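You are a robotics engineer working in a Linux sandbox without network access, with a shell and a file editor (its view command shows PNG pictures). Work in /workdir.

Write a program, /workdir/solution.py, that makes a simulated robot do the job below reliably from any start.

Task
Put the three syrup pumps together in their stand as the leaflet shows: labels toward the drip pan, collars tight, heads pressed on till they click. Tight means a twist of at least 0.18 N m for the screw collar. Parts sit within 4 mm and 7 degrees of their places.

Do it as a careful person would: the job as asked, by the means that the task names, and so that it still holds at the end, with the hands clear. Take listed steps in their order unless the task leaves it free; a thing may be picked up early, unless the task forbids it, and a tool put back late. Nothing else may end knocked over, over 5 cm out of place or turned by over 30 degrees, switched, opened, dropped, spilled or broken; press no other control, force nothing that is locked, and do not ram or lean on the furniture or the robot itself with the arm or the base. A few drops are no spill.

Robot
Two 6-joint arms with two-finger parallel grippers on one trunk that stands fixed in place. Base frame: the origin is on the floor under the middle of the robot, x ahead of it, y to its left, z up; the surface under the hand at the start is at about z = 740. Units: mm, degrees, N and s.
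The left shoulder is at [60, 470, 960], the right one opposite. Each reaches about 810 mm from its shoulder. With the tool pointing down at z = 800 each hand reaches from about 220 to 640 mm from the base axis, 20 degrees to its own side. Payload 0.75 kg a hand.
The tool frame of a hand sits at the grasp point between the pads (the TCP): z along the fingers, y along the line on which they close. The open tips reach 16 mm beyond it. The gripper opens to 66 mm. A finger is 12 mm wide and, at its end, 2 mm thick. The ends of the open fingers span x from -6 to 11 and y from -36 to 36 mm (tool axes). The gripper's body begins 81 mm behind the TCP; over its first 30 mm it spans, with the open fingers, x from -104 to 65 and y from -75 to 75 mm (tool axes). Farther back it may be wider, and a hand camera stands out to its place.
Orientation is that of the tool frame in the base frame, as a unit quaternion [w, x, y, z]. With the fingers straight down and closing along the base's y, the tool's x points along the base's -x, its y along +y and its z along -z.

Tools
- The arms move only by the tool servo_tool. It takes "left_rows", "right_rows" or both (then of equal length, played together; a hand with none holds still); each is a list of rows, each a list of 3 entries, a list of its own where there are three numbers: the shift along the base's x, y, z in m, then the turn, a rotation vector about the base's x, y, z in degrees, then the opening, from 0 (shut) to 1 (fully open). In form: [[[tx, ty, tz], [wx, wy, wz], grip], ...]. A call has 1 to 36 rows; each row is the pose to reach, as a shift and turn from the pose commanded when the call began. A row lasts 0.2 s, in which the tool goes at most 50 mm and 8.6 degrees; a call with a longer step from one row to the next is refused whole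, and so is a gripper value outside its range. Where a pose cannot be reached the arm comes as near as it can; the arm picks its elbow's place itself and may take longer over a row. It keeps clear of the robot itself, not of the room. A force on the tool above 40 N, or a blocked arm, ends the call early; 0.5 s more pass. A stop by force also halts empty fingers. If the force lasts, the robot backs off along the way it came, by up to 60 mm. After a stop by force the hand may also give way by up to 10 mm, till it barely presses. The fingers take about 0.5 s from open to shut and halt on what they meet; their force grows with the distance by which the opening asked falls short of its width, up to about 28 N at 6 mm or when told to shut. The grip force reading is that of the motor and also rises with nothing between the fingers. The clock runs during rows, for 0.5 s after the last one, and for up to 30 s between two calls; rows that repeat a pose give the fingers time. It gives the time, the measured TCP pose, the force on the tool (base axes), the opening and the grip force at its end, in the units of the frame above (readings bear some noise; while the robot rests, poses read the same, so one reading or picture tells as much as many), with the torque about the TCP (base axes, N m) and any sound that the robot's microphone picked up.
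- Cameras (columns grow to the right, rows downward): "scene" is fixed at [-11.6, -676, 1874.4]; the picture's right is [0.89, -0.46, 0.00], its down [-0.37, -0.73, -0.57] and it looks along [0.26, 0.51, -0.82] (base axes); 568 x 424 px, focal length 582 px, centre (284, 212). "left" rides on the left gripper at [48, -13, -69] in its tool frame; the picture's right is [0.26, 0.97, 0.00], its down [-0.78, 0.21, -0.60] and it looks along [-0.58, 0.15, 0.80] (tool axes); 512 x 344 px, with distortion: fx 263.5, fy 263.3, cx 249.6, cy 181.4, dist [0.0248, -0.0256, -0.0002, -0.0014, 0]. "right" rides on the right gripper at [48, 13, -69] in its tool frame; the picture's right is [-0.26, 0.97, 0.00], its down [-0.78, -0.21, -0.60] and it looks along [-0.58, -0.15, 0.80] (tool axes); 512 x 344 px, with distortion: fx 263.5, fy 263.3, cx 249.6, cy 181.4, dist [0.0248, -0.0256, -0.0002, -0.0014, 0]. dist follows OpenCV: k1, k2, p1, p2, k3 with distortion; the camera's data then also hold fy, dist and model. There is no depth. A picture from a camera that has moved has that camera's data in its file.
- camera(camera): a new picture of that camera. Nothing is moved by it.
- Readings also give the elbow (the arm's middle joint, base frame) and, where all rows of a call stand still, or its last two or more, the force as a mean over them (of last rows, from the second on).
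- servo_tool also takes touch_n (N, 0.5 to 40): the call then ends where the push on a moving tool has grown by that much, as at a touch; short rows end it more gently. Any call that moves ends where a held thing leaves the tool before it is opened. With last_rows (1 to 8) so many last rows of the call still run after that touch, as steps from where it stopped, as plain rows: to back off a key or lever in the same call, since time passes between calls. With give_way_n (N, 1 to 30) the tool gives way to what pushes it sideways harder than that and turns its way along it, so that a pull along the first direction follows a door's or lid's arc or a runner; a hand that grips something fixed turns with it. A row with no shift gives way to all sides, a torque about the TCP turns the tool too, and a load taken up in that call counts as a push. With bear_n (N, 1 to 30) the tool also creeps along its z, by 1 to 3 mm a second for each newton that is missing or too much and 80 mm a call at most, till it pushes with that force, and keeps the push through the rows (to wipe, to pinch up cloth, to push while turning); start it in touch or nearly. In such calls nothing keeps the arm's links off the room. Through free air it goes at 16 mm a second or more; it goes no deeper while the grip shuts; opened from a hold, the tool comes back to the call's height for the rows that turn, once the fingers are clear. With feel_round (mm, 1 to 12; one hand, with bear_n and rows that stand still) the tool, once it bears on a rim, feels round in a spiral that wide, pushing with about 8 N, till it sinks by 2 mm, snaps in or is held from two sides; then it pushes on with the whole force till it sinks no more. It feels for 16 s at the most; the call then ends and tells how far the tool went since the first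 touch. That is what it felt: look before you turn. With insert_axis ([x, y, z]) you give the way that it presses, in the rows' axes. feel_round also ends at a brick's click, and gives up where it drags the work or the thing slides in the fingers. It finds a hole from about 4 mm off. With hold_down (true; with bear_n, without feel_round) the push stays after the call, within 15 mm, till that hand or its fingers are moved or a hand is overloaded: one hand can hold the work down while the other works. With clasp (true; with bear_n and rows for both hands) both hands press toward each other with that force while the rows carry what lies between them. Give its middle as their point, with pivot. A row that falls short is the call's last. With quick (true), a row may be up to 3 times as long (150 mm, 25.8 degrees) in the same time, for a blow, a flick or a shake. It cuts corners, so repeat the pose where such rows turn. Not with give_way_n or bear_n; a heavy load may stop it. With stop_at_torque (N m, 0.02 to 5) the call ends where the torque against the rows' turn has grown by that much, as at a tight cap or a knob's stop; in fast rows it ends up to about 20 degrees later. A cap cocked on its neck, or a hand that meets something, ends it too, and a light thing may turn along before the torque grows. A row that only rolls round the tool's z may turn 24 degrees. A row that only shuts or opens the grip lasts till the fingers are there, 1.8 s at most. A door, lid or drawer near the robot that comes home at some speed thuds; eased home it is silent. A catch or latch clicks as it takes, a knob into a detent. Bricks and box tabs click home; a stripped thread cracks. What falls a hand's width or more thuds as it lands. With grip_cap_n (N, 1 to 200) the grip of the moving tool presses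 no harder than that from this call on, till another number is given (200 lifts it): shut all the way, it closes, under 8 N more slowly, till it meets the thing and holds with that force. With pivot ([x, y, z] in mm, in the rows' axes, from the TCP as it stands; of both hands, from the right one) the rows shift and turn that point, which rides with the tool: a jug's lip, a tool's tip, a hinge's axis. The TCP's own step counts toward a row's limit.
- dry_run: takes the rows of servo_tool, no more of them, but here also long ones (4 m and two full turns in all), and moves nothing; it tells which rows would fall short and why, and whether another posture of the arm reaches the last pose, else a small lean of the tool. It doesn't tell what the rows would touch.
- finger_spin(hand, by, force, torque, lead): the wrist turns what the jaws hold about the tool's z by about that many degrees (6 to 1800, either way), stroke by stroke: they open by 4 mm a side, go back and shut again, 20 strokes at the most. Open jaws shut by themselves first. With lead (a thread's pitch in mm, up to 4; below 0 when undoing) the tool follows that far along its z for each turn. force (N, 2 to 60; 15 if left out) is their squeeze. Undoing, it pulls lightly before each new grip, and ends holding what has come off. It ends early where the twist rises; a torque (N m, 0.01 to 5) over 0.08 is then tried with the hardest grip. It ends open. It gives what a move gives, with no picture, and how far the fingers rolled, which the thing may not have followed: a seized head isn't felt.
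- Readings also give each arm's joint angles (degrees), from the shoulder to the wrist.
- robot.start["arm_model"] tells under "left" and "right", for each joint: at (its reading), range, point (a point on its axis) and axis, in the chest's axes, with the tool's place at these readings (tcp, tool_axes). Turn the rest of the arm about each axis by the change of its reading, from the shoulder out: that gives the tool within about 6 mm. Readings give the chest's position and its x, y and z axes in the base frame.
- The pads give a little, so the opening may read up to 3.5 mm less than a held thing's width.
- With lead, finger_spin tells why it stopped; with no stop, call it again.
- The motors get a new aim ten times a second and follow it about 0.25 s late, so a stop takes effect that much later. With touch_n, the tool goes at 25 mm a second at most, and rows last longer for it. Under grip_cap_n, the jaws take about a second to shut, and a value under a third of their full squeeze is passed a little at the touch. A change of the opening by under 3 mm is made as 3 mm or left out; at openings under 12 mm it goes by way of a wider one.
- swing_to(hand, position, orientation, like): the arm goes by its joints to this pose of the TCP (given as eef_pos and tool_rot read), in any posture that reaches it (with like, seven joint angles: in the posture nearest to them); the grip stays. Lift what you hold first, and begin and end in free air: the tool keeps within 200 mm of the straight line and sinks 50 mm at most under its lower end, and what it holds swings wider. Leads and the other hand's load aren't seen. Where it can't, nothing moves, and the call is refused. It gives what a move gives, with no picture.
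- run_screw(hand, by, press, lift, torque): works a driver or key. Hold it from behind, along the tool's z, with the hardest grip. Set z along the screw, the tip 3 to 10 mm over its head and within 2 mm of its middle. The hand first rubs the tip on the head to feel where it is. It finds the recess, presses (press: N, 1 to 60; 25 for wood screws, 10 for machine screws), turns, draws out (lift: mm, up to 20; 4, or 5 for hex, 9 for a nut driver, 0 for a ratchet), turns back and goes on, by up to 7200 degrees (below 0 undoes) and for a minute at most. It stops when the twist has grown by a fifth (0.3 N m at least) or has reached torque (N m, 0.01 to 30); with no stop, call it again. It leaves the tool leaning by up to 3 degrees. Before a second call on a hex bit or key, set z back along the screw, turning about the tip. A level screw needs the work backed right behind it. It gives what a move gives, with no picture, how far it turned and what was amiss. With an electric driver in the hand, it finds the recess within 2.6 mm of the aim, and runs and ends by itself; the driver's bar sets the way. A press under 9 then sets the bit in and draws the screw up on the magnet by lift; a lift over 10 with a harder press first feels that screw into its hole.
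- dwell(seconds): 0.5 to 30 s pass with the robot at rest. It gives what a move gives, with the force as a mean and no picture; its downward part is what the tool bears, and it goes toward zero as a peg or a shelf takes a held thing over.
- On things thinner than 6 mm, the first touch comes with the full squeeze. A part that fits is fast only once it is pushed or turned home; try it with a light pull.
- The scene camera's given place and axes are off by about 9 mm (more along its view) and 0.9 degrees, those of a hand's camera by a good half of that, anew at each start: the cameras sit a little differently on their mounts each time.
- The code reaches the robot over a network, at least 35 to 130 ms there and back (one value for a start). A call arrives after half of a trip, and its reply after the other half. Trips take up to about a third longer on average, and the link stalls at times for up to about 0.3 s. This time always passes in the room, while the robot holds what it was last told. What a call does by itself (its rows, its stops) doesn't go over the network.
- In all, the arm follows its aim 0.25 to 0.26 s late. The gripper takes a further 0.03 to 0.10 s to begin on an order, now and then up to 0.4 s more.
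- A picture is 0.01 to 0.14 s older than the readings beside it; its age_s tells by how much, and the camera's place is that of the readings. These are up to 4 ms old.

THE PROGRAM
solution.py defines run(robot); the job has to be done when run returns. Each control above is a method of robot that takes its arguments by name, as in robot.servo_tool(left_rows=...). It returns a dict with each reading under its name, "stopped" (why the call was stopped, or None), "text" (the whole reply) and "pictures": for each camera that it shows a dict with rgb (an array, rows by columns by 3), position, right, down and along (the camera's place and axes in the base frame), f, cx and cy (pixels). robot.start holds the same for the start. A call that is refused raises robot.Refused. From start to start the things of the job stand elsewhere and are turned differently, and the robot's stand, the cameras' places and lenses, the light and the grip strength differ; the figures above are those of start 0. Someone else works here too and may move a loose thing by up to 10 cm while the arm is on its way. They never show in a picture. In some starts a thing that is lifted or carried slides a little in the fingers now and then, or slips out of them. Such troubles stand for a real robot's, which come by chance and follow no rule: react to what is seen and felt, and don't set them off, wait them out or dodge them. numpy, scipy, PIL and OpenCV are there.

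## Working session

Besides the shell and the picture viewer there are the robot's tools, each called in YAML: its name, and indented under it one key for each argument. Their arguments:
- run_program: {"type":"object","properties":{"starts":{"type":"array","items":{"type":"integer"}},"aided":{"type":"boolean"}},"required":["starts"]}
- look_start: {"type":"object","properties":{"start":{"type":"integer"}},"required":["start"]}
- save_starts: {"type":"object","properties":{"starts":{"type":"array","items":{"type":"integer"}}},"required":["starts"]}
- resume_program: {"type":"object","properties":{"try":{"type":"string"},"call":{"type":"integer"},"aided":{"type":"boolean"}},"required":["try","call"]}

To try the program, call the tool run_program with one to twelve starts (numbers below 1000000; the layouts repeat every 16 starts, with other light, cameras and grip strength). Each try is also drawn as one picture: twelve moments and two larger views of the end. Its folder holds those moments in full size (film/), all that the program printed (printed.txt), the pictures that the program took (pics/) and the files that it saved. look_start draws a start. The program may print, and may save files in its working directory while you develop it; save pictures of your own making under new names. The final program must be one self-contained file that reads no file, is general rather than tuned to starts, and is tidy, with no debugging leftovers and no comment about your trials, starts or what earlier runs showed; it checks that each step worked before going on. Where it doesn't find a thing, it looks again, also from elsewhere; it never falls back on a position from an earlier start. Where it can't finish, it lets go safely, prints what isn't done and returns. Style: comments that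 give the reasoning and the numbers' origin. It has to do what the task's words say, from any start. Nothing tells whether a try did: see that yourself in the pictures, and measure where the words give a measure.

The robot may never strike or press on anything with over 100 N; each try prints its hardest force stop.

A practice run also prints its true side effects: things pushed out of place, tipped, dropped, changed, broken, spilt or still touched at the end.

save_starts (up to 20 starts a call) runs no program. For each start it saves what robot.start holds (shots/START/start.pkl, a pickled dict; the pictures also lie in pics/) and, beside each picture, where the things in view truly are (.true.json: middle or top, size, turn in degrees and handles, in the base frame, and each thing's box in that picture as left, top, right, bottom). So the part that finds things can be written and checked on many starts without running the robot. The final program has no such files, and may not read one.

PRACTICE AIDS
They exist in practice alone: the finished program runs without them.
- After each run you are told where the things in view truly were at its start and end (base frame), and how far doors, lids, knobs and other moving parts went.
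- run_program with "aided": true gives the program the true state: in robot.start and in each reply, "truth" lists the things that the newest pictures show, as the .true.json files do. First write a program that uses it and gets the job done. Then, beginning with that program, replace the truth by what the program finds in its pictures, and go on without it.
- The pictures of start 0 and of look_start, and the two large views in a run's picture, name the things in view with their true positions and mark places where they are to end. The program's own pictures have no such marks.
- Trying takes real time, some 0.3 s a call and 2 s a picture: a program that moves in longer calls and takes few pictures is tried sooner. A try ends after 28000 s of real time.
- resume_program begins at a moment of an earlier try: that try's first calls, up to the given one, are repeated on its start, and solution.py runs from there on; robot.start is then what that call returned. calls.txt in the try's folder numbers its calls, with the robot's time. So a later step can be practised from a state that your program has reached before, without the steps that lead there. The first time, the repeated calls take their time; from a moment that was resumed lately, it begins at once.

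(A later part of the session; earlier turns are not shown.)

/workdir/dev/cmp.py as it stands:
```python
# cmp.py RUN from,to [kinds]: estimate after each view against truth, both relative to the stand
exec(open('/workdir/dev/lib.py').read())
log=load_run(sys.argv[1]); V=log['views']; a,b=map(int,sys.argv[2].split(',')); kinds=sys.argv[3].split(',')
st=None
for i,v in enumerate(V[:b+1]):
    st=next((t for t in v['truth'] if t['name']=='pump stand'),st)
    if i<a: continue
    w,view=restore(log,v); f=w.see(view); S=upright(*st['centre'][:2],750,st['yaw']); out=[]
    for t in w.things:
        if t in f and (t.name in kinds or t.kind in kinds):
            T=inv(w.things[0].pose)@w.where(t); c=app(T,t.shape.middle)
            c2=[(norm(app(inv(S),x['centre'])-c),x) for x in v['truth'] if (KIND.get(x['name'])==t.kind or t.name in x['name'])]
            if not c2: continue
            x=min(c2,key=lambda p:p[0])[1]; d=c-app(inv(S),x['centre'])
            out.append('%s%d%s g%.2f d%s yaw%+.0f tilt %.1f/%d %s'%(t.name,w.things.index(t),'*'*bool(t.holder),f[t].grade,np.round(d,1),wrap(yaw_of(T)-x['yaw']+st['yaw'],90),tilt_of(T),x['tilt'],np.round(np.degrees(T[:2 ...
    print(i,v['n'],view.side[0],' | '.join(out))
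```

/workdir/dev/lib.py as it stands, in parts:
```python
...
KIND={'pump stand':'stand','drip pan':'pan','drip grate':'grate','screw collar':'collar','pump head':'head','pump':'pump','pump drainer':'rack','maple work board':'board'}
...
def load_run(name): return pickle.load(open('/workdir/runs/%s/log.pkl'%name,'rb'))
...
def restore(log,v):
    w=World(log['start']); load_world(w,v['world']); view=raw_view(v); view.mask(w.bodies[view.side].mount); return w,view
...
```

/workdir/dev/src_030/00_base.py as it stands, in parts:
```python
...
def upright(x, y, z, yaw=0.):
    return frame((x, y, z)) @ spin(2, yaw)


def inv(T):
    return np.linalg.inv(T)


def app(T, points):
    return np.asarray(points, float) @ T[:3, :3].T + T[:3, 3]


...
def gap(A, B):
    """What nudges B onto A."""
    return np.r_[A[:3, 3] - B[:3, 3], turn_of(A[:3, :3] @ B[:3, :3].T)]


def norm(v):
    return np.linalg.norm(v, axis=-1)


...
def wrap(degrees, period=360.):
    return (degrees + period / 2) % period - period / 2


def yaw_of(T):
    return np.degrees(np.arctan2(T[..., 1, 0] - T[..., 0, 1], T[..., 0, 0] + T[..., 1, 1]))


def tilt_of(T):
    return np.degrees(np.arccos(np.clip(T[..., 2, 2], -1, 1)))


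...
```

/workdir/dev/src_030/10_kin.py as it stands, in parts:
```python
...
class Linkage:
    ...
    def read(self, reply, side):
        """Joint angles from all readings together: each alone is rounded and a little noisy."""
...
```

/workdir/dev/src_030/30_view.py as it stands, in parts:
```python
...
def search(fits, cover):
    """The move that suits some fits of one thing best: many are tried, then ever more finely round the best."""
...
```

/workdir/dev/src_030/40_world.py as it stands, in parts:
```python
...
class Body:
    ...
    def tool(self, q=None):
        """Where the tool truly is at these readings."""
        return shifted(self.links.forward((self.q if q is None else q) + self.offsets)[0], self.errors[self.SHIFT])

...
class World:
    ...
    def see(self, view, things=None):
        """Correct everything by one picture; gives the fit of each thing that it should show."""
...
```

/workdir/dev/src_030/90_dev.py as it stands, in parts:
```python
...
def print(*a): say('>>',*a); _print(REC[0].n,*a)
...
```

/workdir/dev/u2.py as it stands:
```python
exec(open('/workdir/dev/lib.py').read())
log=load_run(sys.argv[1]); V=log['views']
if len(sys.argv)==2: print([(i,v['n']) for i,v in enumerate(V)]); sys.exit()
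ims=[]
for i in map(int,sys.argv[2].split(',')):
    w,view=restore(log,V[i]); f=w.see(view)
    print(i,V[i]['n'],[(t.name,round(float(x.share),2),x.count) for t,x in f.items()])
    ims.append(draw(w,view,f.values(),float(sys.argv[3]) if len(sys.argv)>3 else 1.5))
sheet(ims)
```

```bash
cd /workdir/dev; python cmp.py 030_start31 43,56 molasses | cut -c1-150; python cmp.py 030_start31 73,84 molasses | cut -c1-150; python cmp.py 030_start46 66,84 grate | cut -c1-150;  python cmp.py 030_start46 186,209 grate | cut -c1-150; python u2.py 030_start31 45,46,49,81 1.3
```

```text
43 135 l molasses7 g1.01 d[ 4.2 -0.9 -0.2] yaw-1 tilt 0.3/0 [0.  0.3]
44 137 l molasses7 g1.02 d[ 4.3 -1.  -0.2] yaw-1 tilt 0.4/0 [0.1 0.4]
45 144 l molasses7* g0.87 d[ 6.  -1.7  0.4] yaw-1 tilt 2.5/1 [-2.4  0.8]
46 146 l molasses7* g0.94 d[ 1.1 -2.8  0.8] yaw-0 tilt 0.8/3 [0.6 0.6]
47 148 l molasses7* g0.92 d[ 1.4 -2.7  0.8] yaw-1 tilt 0.5/4 [0.5 0.1]
48 157 l molasses7* g0.81 d[ 1.1 -3.3  1. ] yaw-1 tilt 0.2/5 [-0.2  0.1]
49 165 l molasses7* g0.88 d[ 5.2 -6.9 -3.1] yaw-2 tilt 2.4/6 [-2.3 -0.8]
50 172 l molasses7* g0.83 d[ 4.5 -7.3 -4.1] yaw-3 tilt 0.8/8 [ 0.5 -0.6]
51 181 l molasses7* g0.82 d[ 4.7 -7.9 -3.6] yaw-3 tilt 0.3/8 [ 0.3 -0.1]
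52 189 l molasses7* g0.81 d[ 5.3 -8.  -3.5] yaw-3 tilt 0.2/7 [0.1 0.1]
53 198 l molasses7* g0.83 d[ 5.1 -7.7 -4.5] yaw-3 tilt 0.5/8 [ 0.2 -0.5]
54 208 l molasses7* g0.73 d[ 4.8 -8.4 -4.9] yaw-3 tilt 0.4/9 [ 0.2 -0.3]
55 213 l molasses7* g0.82 d[ 6.1 -9.6 -4.8] yaw-2 tilt 1.1/10 [ 0.6 -0.9]
56 222 l molasses7* g0.83 d[ 6.  -9.4 -5. ] yaw-0 tilt 0.3/9 [ 0.2 -0.2]
73 309 l molasses7 g0.87 d[4.4 1.9 0.6] yaw+0 tilt 0.2/0 [-0.2  0.1]
74 311 l molasses7 g0.92 d[4.3 1.7 0.6] yaw+0 tilt 0.1/0 [-0.1  0.1]
75 317 l molasses7* g0.86 d[6.2 0.5 0. ] yaw-1 tilt 2.8/0 [-2.3  1.5]
76 319 l molasses7* g0.89 d[ 1.2 -3.2  0.4] yaw-0 tilt 0.9/3 [0.3 0.8]
77 321 l molasses7* g0.94 d[ 1.1 -2.6  0.7] yaw-0 tilt 0.2/3 [0.  0.2]
78 328 l molasses7* g0.85 d[ 1.2 -4.   0.2] yaw-0 tilt 0.3/4 [0.  0.3]
79 335 l molasses7* g0.94 d[ 3.6 -3.2  2.1] yaw-0 tilt 5.3/5 [-5.   1.5]
80 343 l molasses7* g1.01 d[ 5.1 -4.7 -2.6] yaw-0 tilt 3.6/11 [-3.3  1.4]
81 352 l molasses7* g0.99 d[ 4.7 -5.1 -2.3] yaw-1 tilt 0.1/15 [ 0.  -0.1]
82 361 l molasses7* g0.97 d[ 4.5 -4.9 -3. ] yaw-0 tilt 0.4/15 [ 0.4 -0.1]
83 369 l molasses7* g0.98 d[ 5.1 -5.5 -2.6] yaw-1 tilt 0.3/15 [0.3 0. ]
84 375 l molasses7* g1.00 d[ 5.2 -5.  -2.6] yaw-1 tilt 0.1/15 [-0.  -0.1]
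66 248 l grate4 g1.09 d[ 0.1 -1.7 -0.5] yaw+0 tilt 0.2/0 [ 0.2 -0. ]
67 259 l grate4* g1.05 d[ 1.  -1.1  0.3] yaw+0 tilt 0.2/1 [-0.1 -0.2]
68 261 l grate4* g1.07 d[ 0.9 -0.4  2.8] yaw+1 tilt 3.7/1 [-1.4 -3.5]
69 263 l grate4* g1.05 d[1.1 0.1 3.4] yaw-0 tilt 0.3/3 [-0.3  0.1]
70 268 l grate4* g1.08 d[2.1 0.6 3.3] yaw+0 tilt 1.5/2 [-1.5  0.1]
71 277 l grate4* g1.06 d[1.7 0.  3.6] yaw-0 tilt 1.4/3 [-1.4 -0.3]
72 286 l grate4* g0.99 d[ 2.1 -0.3  2.8] yaw+0 tilt 1.4/3 [-1.4  0.1]
73 293 l grate4* g1.06 d[ 3.4 -0.1  2.4] yaw+2 tilt 0.5/5 [-0.2 -0.5]
74 299 l grate4* g1.05 d[ 3.3 -0.   2.2] yaw+2 tilt 1.1/5 [-0.  -1.1]
75 308 l grate4* g1.05 d[3.  0.1 3. ] yaw+2 tilt 0.9/4 [-0.9 -0. ]
76 321 l grate4 g1.03 d[-1.  -0.8 -1.5] yaw-1 tilt 4.4/0 [4.4 0.5]
77 323 l grate4 g1.06 d[ 0.1 -0.5 -0.2] yaw+0 tilt 0.4/0 [-0.4 -0. ]
78 325 l grate4 g0.99 d[ 0.8 -0.2 -1.1] yaw+1 tilt 1.2/0 [-1.2 -0.3]
79 327 l grate4 g1.00 d[ 1.1 -0.3 -0.8] yaw+1 tilt 1.1/0 [-1.1 -0.2]
80 333 l grate4* g0.94 d[ 0.7  0.1 -0.2] yaw+0 tilt 0.2/1 [0.1 0.1]
81 335 l grate4* g1.07 d[ 1.3 -0.1  0. ] yaw-0 tilt 0.2/1 [0.2 0. ]
82 337 l grate4* g1.08 d[ 1.8  0.2 -0.4] yaw-0 tilt 0.3/1 [0.1 0.3]
83 345 l grate4 g1.09 d[ 1.1 -0.9  0.2] yaw+0 tilt 0.3/0 [ 0.2 -0.2]
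84 347 l grate4 g1.10 d[ 0.6 -1.   0. ] yaw-0 tilt 0.1/0 [ 0.1 -0.1]
186 907 l grate4 g1.04 d[-0.5 -0.8  0.7] yaw-0 tilt 0.7/0 [-0.2  0.7]
187 909 l grate4 g1.08 d[-0.6 -0.9  0.9] yaw-0 tilt 0.6/0 [-0.3  0.5]
188 911 l grate4 g1.06 d[-0.6 -0.8  0.7] yaw+0 tilt 0.7/0 [-0.3  0.7]
189 923 l grate4 g1.04 d[ 0.9 -1.5  3.8] yaw-2 tilt 6.9/0 [-6.8 -1.2]
190 925 l grate4 g1.03 d[ 0.2 -0.4  0.9] yaw-0 tilt 0.5/0 [-0.3  0.5]
191 927 l grate4 g0.97 d[ 0.3 -0.9  4.5] yaw+1 tilt 5.8/0 [ 1.2 -5.6]
192 929 l grate4 g0.96 d[ 0.2 -0.8  4.4] yaw+1 tilt 5.3/0 [ 1.3 -5.2]
193 935 l grate4* g1.02 d[-1.  -1.3  2.2] yaw-0 tilt 1.7/0 [-1.4 -0.8]
194 937 l grate4* g0.95 d[ 0.  -2.1  3.3] yaw-1 tilt 0.4/2 [-0.1 -0.4]
195 939 l grate4* g0.65 d[-3.  -3.1  4.1] yaw-0 tilt 0.3/1 [ 0.  -0.3]
196 948 l grate4* g0.95 d[-1.2 -2.1  1.9] yaw+0 tilt 5.4/8 [-1.  -5.3]
197 960 l grate4 g0.96 d[ 0.5 -0.3  0.6] yaw-0 tilt 0.1/0 [-0.1 -0.1]
198 962 l grate4 g1.04 d[-0.2 -0.7  0.1] yaw-0 tilt 0.6/0 [-0.6 -0.3]
199 964 l grate4 g1.09 d[-0.5 -0.7  0.8] yaw+0 tilt 1.3/0 [-0.4  1.2]
200 966 l grate4 g1.08 d[-0.5 -0.7  0.7] yaw+0 tilt 1.1/0 [-0.3  1.1]
201 979 l grate4 g0.81 d[-0.2 -0.6  1.1] yaw+1 tilt 1.3/0 [-0.3  1.2]
202 981 l grate4 g1.02 d[ 0.7 -1.2  0.7] yaw-0 tilt 1.3/0 [-0.8  1. ]
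203 983 l grate4 g0.90 d[ 4.1 -2.9  7.4] yaw+2 tilt 6.2/0 [ 2.  -5.9]
204 985 l grate4 g0.94 d[ 1.1 -3.2  5.9] yaw+1 tilt 9.3/0 [ 0.4 -9.3]
205 995 l grate4* g0.96 d[ 0.7 -0.2 -0.9] yaw-3 tilt 6.8/1 [-6.2  2.7]
206 997 l grate4* g0.89 d[ 0.6 -0.4 -0.5] yaw-3 tilt 0.8/7 [-0.4 -0.7]
207 999 l grate4* g0.93 d[ 1.  -0.1 -0.3] yaw-4 tilt 0.5/8 [ 0.4 -0.4]
208 1009 l grate4* g0.35 d[ 0.4 -3.1 -2.4] yaw-2 tilt 0.7/17 [0.5 0.4]
209 1022 l grate4 g0.83 d[  0.7 -11.8  -4.9] yaw-2 tilt 0.4/13 [-0.1 -0.3]
45 144 [('molasses', 0.74, 186), ('board', 0.98, 15)]
46 146 [('stand', 0.85, 172), ('rack', 0.72, 17), ('grate', 0.98, 119), ('mustard', 0.96, 56), ('molasses', 0.8, 185), ('board', 0.98, 27)]
49 165 [('stand', 0.82, 140), ('rack', 0.75, 36), ('grate', 0.97, 109), ('mustard', 0.97, 67), ('molasses', 0.75, 158), ('board', 0.94, 27)]
81 352 [('stand', 0.77, 164), ('rack', 0.67, 51), ('grate', 0.98, 88), ('mustard', 0.9, 100), ('molasses', 0.84, 152), ('board', 0.98, 22)]
```

View /workdir/dev/v.png

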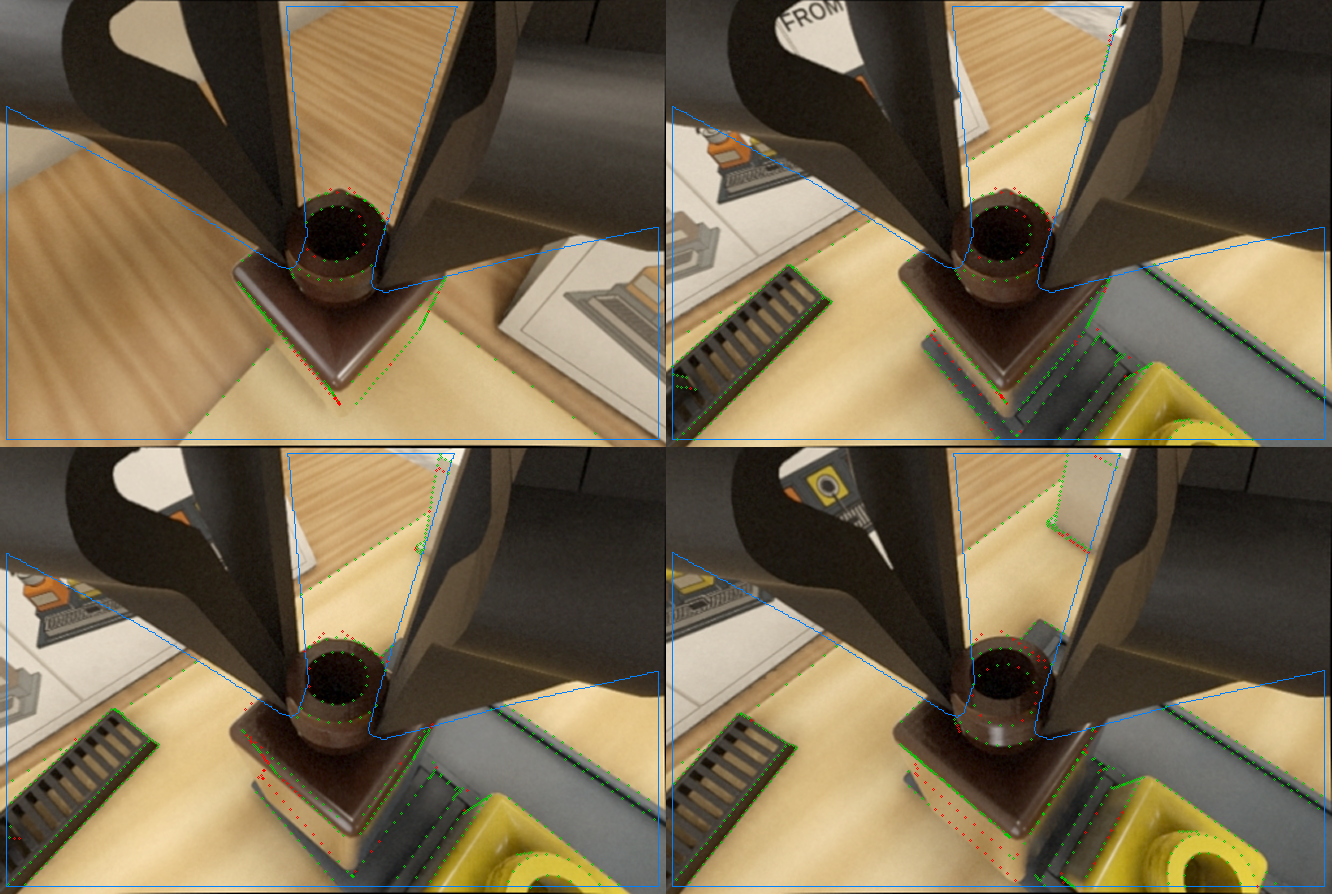

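```bash
cd /workdir/dev; cat lib.py; cat > w1.py <<'E'
# per insert: kind, lean, number of pecks, outcome
import re,glob,collections,sys
res=collections.defaultdict(list)
for f in sorted(glob.glob('/workdir/runs/%s*/trace.txt'%sys.argv[1])):
    cur=None
    for l in open(f):
        m=re.search(r'take (\w+) ([a-z]+)\d+ (\d+)',l)
        if m: kind,grip=m.group(2),int(m.group(3))
        if re.search(r' insert ',l): cur=[]
        m=re.search(r'height \w+ -> (\S+)',l)
        if m and cur is not None: cur.append(float(m.group(1)))
        if cur is not None and ('let_go' in l or 'trying again' in l or ' press ' in l):
            k='bottle' if kind in('honey','mustard','molasses') else kind
            lim={'bottle':3,'grate':2,'pump':3,'collar':1,'head':1,'pan':0}[k]
            res[k].append('%d%s'%(len(cur)-lim,'F' if 'trying' in l else '')); cur=None
for k,v in res.items(): print(k,len(v),collections.Counter(v).most_common())
E
python w1.py 029; python w1.py 030
```

```text
import pickle,glob,sys,time,json
for f in sorted(glob.glob('/workdir/dev/src/[0-8]*.py')): exec(compile(open(f).read(),f,'exec'))
np.set_printoptions(precision=2, suppress=True, linewidth=170)
KIND={'pump stand':'stand','drip pan':'pan','drip grate':'grate','screw collar':'collar','pump head':'head','pump':'pump','pump drainer':'rack','maple work board':'board'}
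def truth_items(L,st):
    th={}
    for l in [st]+L:
        for t in l.get('truth',[]): th[t['name'],tuple(t['centre'])]=t
    out=[]
    for t in th.values():
        k='bottle' if 'bottle' in t['name'] else KIND.get(t['name'])
        if k is None or t.get('tilt',0)>3: continue
        T=upright(*t['centre'][:2],t['foot_top_z'][0],t['yaw'])
        if k=='head': T=T@frame((0,20,0))
        if k=='board': T=raised(T@spin(2,90),10)
        out.append((k,T))
    return out
def draw(world,view,fits,sc=2,gamma=.75,mask=True):
    im=cv2.resize((255*(view.rgb[:,:,::-1]/255.)**gamma).astype(np.uint8),None,fx=sc,fy=sc,interpolation=cv2.INTER_CUBIC)
    if mask:
        cs,_=cv2.findContours(cv2.resize(view.free,None,fx=sc,fy=sc,interpolation=cv2.INTER_NEAREST),cv2.RETR_LIST,cv2.CHAIN_APPROX_NONE); cv2.drawContours(im,cs,-1,(255,128,0),1)
    for f in fits:
        if f.count:
            for u,h in zip(f.u,f.hit): cv2.circle(im,tuple(int(round(x)) for x in (u+.5)*sc-.5),1,(0,200,0) if h>.4 else (0,0,255),-1 if sc>1.5 else 1)
    return np.ascontiguousarray(im[::-1,::-1])
def sheet(ims,cols=2,name='/workdir/dev/v.png'):
    ims=list(ims); cols=min(cols,len(ims))
    while len(ims)%cols: ims.append(np.zeros_like(ims[0]))
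    cv2.imwrite(name,np.vstack([np.hstack(ims[i:i+cols]) for i in range(0,len(ims),cols)]))
def load_run(name): return pickle.load(open('/workdir/runs/%s/log.pkl'%name,'rb'))
def load_world(w,s):
    for x,t in zip(w.things,s['things']):
        vars(x).update({k:(v.copy() if hasattr(v,'copy') else v) for k,v in t.items()}); x.base=None if t['base'] is None else w.things[t['base']]
    w.P=s['P'].astype(float); w.P=(w.P+w.P.T)/2+1e-8*np.eye(len(w.P)); w.wood=s['wood']
    for h,b in s['bodies'].items(): vars(w.bodies[h]).update({k:v.copy() for k,v in b.items()})
def restore(log,v):
    w=World(log['start']); load_world(w,v['world']); view=raw_view(v); view.mask(w.bodies[view.side].mount); return w,view
SURVEY={s:('024_start%d' if s<8 else '025_start%d')%s for s in range(16) if s!=12}
def all_truth(log):
    th={}
    for l in [log['start'].get('truth',[])]+[v['truth'] for v in log['views']]:
        for t in l: th[t['name'],tuple(t.get('centre',()))]=t
    return list(th.values())
def raw_view(v):
    K=v['K']; return View(dict(rgb=cv2.imdecode(v['png'],1),f=K[0,0],fy=K[1,1],cx=K[0,2],cy=K[1,2]),v['side'],v['q'],v['width'])
class FakeRobot:
    def __init__(s,start): s.start=start
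def job_at(run,n):
    log=load_run(run); s=log['cp'][n]; H=Job(FakeRobot(log['start'])); load_world(H.world,s)
    for arm,a in zip(H.arms,s['arms']): vars(arm).update(a); arm.held=None if a['held'] is None else H.world.things[a['held']]
    return H
bottle 38 [('0', 31), ('0F', 2), ('1', 2), ('2', 1), ('7', 1), ('3', 1)]
pan 15 [('0', 13), ('0F', 2)]
grate 20 [('0', 15), ('1', 2), ('9F', 1), ('2', 1), ('11F', 1)]
pump 36 [('0', 35), ('6', 1)]
collar 36 [('0', 21), ('1', 12), ('3', 1), ('9', 1), ('2', 1)]
head 38 [('0', 23), ('1', 6), ('2', 3), ('3', 2), ('-1F', 2), ('6', 1), ('9F', 1)]
bottle 41 [('0', 32), ('7F', 3), ('1', 3), ('2F', 1), ('9F', 1), ('3', 1)]
pan 15 [('0', 15)]
grate 17 [('0', 13), ('1', 2), ('7', 1), ('2', 1)]
pump 36 [('0', 36)]
collar 38 [('0', 28), ('1', 7), ('3', 1), ('1F', 1), ('2', 1)]
head 32 [('0', 21), ('1', 5), ('2', 2), ('-1F', 1), ('4', 1), ('8', 1), ('9F', 1)]
```

```bash
cd /workdir/dev; cat > w2.py <<'E'
# in-hand estimate at the last view before first contact: vision-updated against prior-only
exec(open('/workdir/dev/lib.py').read())
import re,collections
out=collections.defaultdict(list)
for run in [r.split('/')[-1] for r in sorted(glob.glob('/workdir/runs/%s*'%sys.argv[1]))]:
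    log=load_run(run); V=log['views']; lines=open('/workdir/runs/%s/trace.txt'%run).read().split('\n')
    first=last=None; ins=False; eps=[]
    for l in lines:
        m=re.search(r'take (\w+) ([a-z]+)(\d+) (\d+)',l)
        if m: idx,grip=int(m.group(3)),int(m.group(4)); first=None; ins=False; done=False
        m=re.search(r'see (\d+) .*\*',l)
        if m:
            last=int(m.group(1)); first=last if first is None else first
        if ' insert ' in l: ins=True
        m=re.search(r'height \w+ -> (\S+)',l)
        if m and ins and not done: eps.append((idx,grip,first,last,float(m.group(1)))); done=True
    for idx,grip,a,b,h in eps:
        st=None
        for v in V[:b+1]: st=next((t for t in v['truth'] if t['name']=='pump stand'),st)
        S=upright(*st['centre'][:2],750,st['yaw']); prior=V[a]['world']['things'][idx]['pose']
        w,view=restore(log,V[b]); f=w.see(view); t=w.things[idx]; r=[]
        for pose in (t.pose,prior):
            T=inv(w.things[0].pose)@w.bodies[t.holder].tool()@pose; c=app(T,t.shape.middle-[0,0,.5*(t.kind=='bottle')])
            c2=[(norm(app(inv(S),x['centre'])-c),x) for x in V[b]['truth'] if (KIND.get(x['name'])==t.kind or t.name in x['name'])]
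            if not c2: break
            x=min(c2,key=lambda p:p[0])[1]; d=c-app(inv(S),x['centre']); r+=[*d,tilt_of(T),x['tilt'],wrap(yaw_of(T)-x['yaw']+st['yaw'],90)]
        if len(r)==12: out[t.kind].append((run[2:3]+run[-2:],t.name[:3],grip,180-tilt_of(w.bodies[t.holder].tool()),h,gap(t.pose,prior),*r))
pickle.dump(dict(out),open('/tmp/w2_%s.pkl'%sys.argv[1],'wb'))
E
(python w2.py 029 &  python w2.py 030; wait); cat > w3.py <<'E'
import pickle,numpy as np,sys
np.set_printoptions(precision=1,suppress=True,linewidth=200)
A=[pickle.load(open('/tmp/w2_%s.pkl'%r,'rb')) for r in ('029','030')]
for k in ('bottle','grate','pump','collar','head'):
    R=A[0][k]+A[1][k]; X=np.array([r[6:] for r in R],float)
    e=np.hypot(X[:,0],X[:,1]); p=np.hypot(X[:,6],X[:,7])
    print(k,len(R),'vision xy',np.percentile(e,[50,80,95]),'z',np.percentile(abs(X[:,2]),[50,80,95]),'true tilt',np.percentile(X[:,4],[50,80,95]),'| prior xy',np.percentile(p,[50,80,95]),'z',np.percentile(abs(X[:,8]),[50,80,95]))
    for r,a,b in zip(R,e,p):
        if max(a,b)>2.5 or r[10]>3: print('   ',r[0],r[1],'g%d lean%d h%.0f'%r[2:5],'vis',np.array(r[6:9]),'true tilt',r[10],'yaw %.0f'%r[11],'prior',np.array(r[12:15]),'tilt %.0f yaw %.0f'%(r[15],r[17]),'change',r[5])
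E
python w3.py
```

```text
bottle 77 vision xy [0.8 1.3 2.2] z [0.3 0.8 1.1] true tilt [1.  1.  3.2] | prior xy [0.9 1.4 2.2] z [0.4 0.8 1.1]
    917 mol g48 lean8 h27 vis [2.  4.2 1.2] true tilt 8 yaw 0 prior [ 0.  -0.3 -0.8] tilt 8 yaw 0 change [-9.7  5.8 -3.2 -3.9 -7.9 -0.2]
    917 hon g168 lean5 h21 vis [-1.   0.5 -1.1] true tilt 6 yaw -0 prior [-1.1  0.4 -0.8] tilt 6 yaw 1 change [ 0.4 -0.8  0.2  0.8  0.6  1.4]
    031 mol g480 lean4 h24 vis [ 1.4 -2.7  0.3] true tilt 4 yaw -1 prior [ 1.2 -0.5 -0.2] tilt 4 yaw -1 change [-4.8 -2.9 -0.9  2.5 -3.5  0. ]
    031 mol g480 lean2 h24 vis [ 1.1 -2.6  0.2] true tilt 3 yaw -0 prior [0.6 0.3 0.6] tilt 3 yaw -0 change [-5.1 -2.7  0.2  2.1 -2.9  0. ]
    032 mol g192 lean3 h23 vis [-2.4  3.6 -2.1] true tilt 4 yaw 1 prior [ 0.5  1.8 -0.5] tilt 3 yaw 0 change [-5.5  3.   1.4 -1.7 -3.2 -0.2]
    035 mol g51 lean28 h17 vis [ 0.7  1.4 -0.3] true tilt 0 yaw 0 prior [2.8 2.6 0.4] tilt 0 yaw -3 change [ 2.8 -0.2 -0.8 -1.5  0.5 -3.1]
grate 35 vision xy [0.9 1.8 2.2] z [0.5 1.3 4.1] true tilt [1. 2. 3.] | prior xy [1.  1.6 3.4] z [1.  4.6 6.2]
    917 gra g21 lean6 h8 vis [-0.6 -0.1  0.1] true tilt 0 yaw 1 prior [-0.6 -4.1  8.5] tilt 7 yaw 0 change [-1.5 -0.1  8.7  0.2  6.6 -0.2]
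    046 gra g15 lean14 h16 vis [-3.  -3.1  4.1] true tilt 1 yaw -0 prior [-3.  -2.6  5.7] tilt 5 yaw 1 change [ 1.8 -0.8  1.2  3.1  4.   1. ]
    046 gra g15 lean22 h12 vis [ 1.  -0.1 -0.3] true tilt 8 yaw -4 prior [ 0.8 -3.1  5.7] tilt 13 yaw -0 change [ 1.8 -2.9  5.8  8.  10.5  1.9]
pump 72 vision xy [1.3 2.  3.1] z [0.6 1.4 1.8] true tilt [1. 2. 3.] | prior xy [1.3 1.8 2.4] z [0.7 1.  1.6]
    918 pum g532 lean35 h64 vis [ 1.5 -3.9 -1.8] true tilt 0 yaw -1 prior [ 0.8 -3.2 -1. ] tilt 0 yaw -1 change [ 0.   0.3  1.  -0.4  0.4  0.4]
    920 pum g484 lean33 h70 vis [ 2.5 -4.3 -1.7] true tilt 3 yaw 3 prior [ 1.  -1.5 -0.7] tilt 3 yaw -1 change [-3.3 -2.2  3.3 -1.4 -1.9 -3.3]
    927 pum g458 lean28 h75 vis [ 3.  -0.4  0.4] true tilt 9 yaw 5 prior [ 0.9 -0.2  1.9] tilt 9 yaw -1 change [ 7.8  1.2 -2.  -3.   6.  -5.6]
    929 pum g413 lean43 h63 vis [-2.6 -1.8 -0.1] true tilt 1 yaw -7 prior [-3.9 -3.6 -0.3] tilt 1 yaw -7 change [ 1.6 -0.2 -1.8 -0.2  0.2 -0.1]
    031 pum g507 lean27 h58 vis [ 2.3  2.1 -0.6] true tilt 1 yaw -1 prior [0.7 0.5 0. ] tilt 0 yaw 0 change [-2.1  0.5  1.8 -0.1 -0.5  1.2]
    034 pum g532 lean35 h65 vis [ 1.9 -2.5 -0.1] true tilt 1 yaw 13 prior [ 1.  -1.8  0.5] tilt 1 yaw 14 change [-0.3  0.3  1.   0.1  0.3  0.9]
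    035 pum g506 lean19 h65 vis [-2.9  0.6 -0.3] true tilt 0 yaw 1 prior [-2.4 -0.   0.7] tilt 0 yaw 1 change [-0.2 -0.2  1.1 -0.2  0.2  0.3]
    043 pum g532 lean35 h60 vis [ 2.6 -2.2  1.4] true tilt 1 yaw 0 prior [ 2.  -1.9  1.5] tilt 0 yaw 0 change [-0.6 -0.3  0.6  0.2 -0.2 -0.4]
    046 pum g532 lean36 h64 vis [ 2.  -1.8  0.2] true tilt 0 yaw 19 prior [ 1.5 -1.3  0.5] tilt 0 yaw 19 change [-0.1 -0.3  0.5  0.2  0.2  0.1]
collar 74 vision xy [0.7 1.  1.4] z [0.4 0.7 1.1] true tilt [1. 2. 2.] | prior xy [0.8 1.2 1.9] z [0.7 1.2 1.7]
    033 col g264 lean0 h10 vis [ 0.5  0.9 -0.7] true tilt 4 yaw 3 prior [ 0.3  0.3 -1.3] tilt 1 yaw 2 change [ 0.3 -0.3 -0.6  0.3  4.9 -0.5]
    035 col g458 lean19 h6 vis [-1.2 -0.1 -0.1] true tilt 0 yaw -36 prior [-3.3 -0.1 -1.2] tilt 0 yaw -36 change [ 1.5 -0.5 -1.7  0.  -0.2 -0.2]
head 67 vision xy [0.9 1.5 2.1] z [0.9 1.6 3.1] true tilt [1.  2.  5.4] | prior xy [1.  1.9 2.5] z [0.5 1.1 1.6]
    921 hea g0 lean4 h11 vis [-1.   0.8  0.5] true tilt 4 yaw 1 prior [-2.1  0.8 -0.4] tilt 5 yaw -0 change [-0.8 -0.2 -2.  -1.3 -3.1 -1.4]
    923 hea g313 lean12 h11 vis [-0.7  0.9  2.4] true tilt 2 yaw -2 prior [-2.2  2.3  0.4] tilt 2 yaw -4 change [-1.9 -0.2 -1.4  0.2 -0.  -2.2]
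    923 hea g0 lean8 h6 vis [-0.4  0.9  0.4] true tilt 8 yaw -6 prior [ 1.6  0.6 -0.7] tilt 8 yaw 1 change [ 0.8  0.7  0.1 -3.6  7.3  6.6]
    930 hea g152 lean28 h12 vis [-1.8  1.   0.7] true tilt 0 yaw 0 prior [-2.2  1.6 -0.2] tilt 0 yaw -0 change [ 0.9  0.3 -1.4 -0.3 -2.7 -0.7]
    022 hea g321 lean39 h5 vis [-10.   -1.   -9.1] true tilt 6 yaw -18 prior [-5.1 -2.3  0.6] tilt 8 yaw -12 change [-0.5 -1.2  8.9 -2.2 10.9  4.4]
    032 hea g1 lean15 h12 vis [-1.1 -0.9  3.9] true tilt 7 yaw -2 prior [0.4 0.6 0.4] tilt 7 yaw 0 change [ 1.9 -1.1 -1.7  5.9  4.3  1.6]
    034 hea g240 lean1 h8 vis [-0.2 -0.6  0.8] true tilt 2 yaw -0 prior [-2.5  0.4  1. ] tilt 2 yaw -7 change [-0.6 -0.1 -0.1  1.   1.2 -6.5]
    043 hea g152 lean35 h12 vis [ 0.1  0.3 -1.9] true tilt 8 yaw 0 prior [-0.7 -1.1 -0. ] tilt 8 yaw -4 change [-2.3 -0.4 -2.1  3.2 -7.7 -3.2]
```

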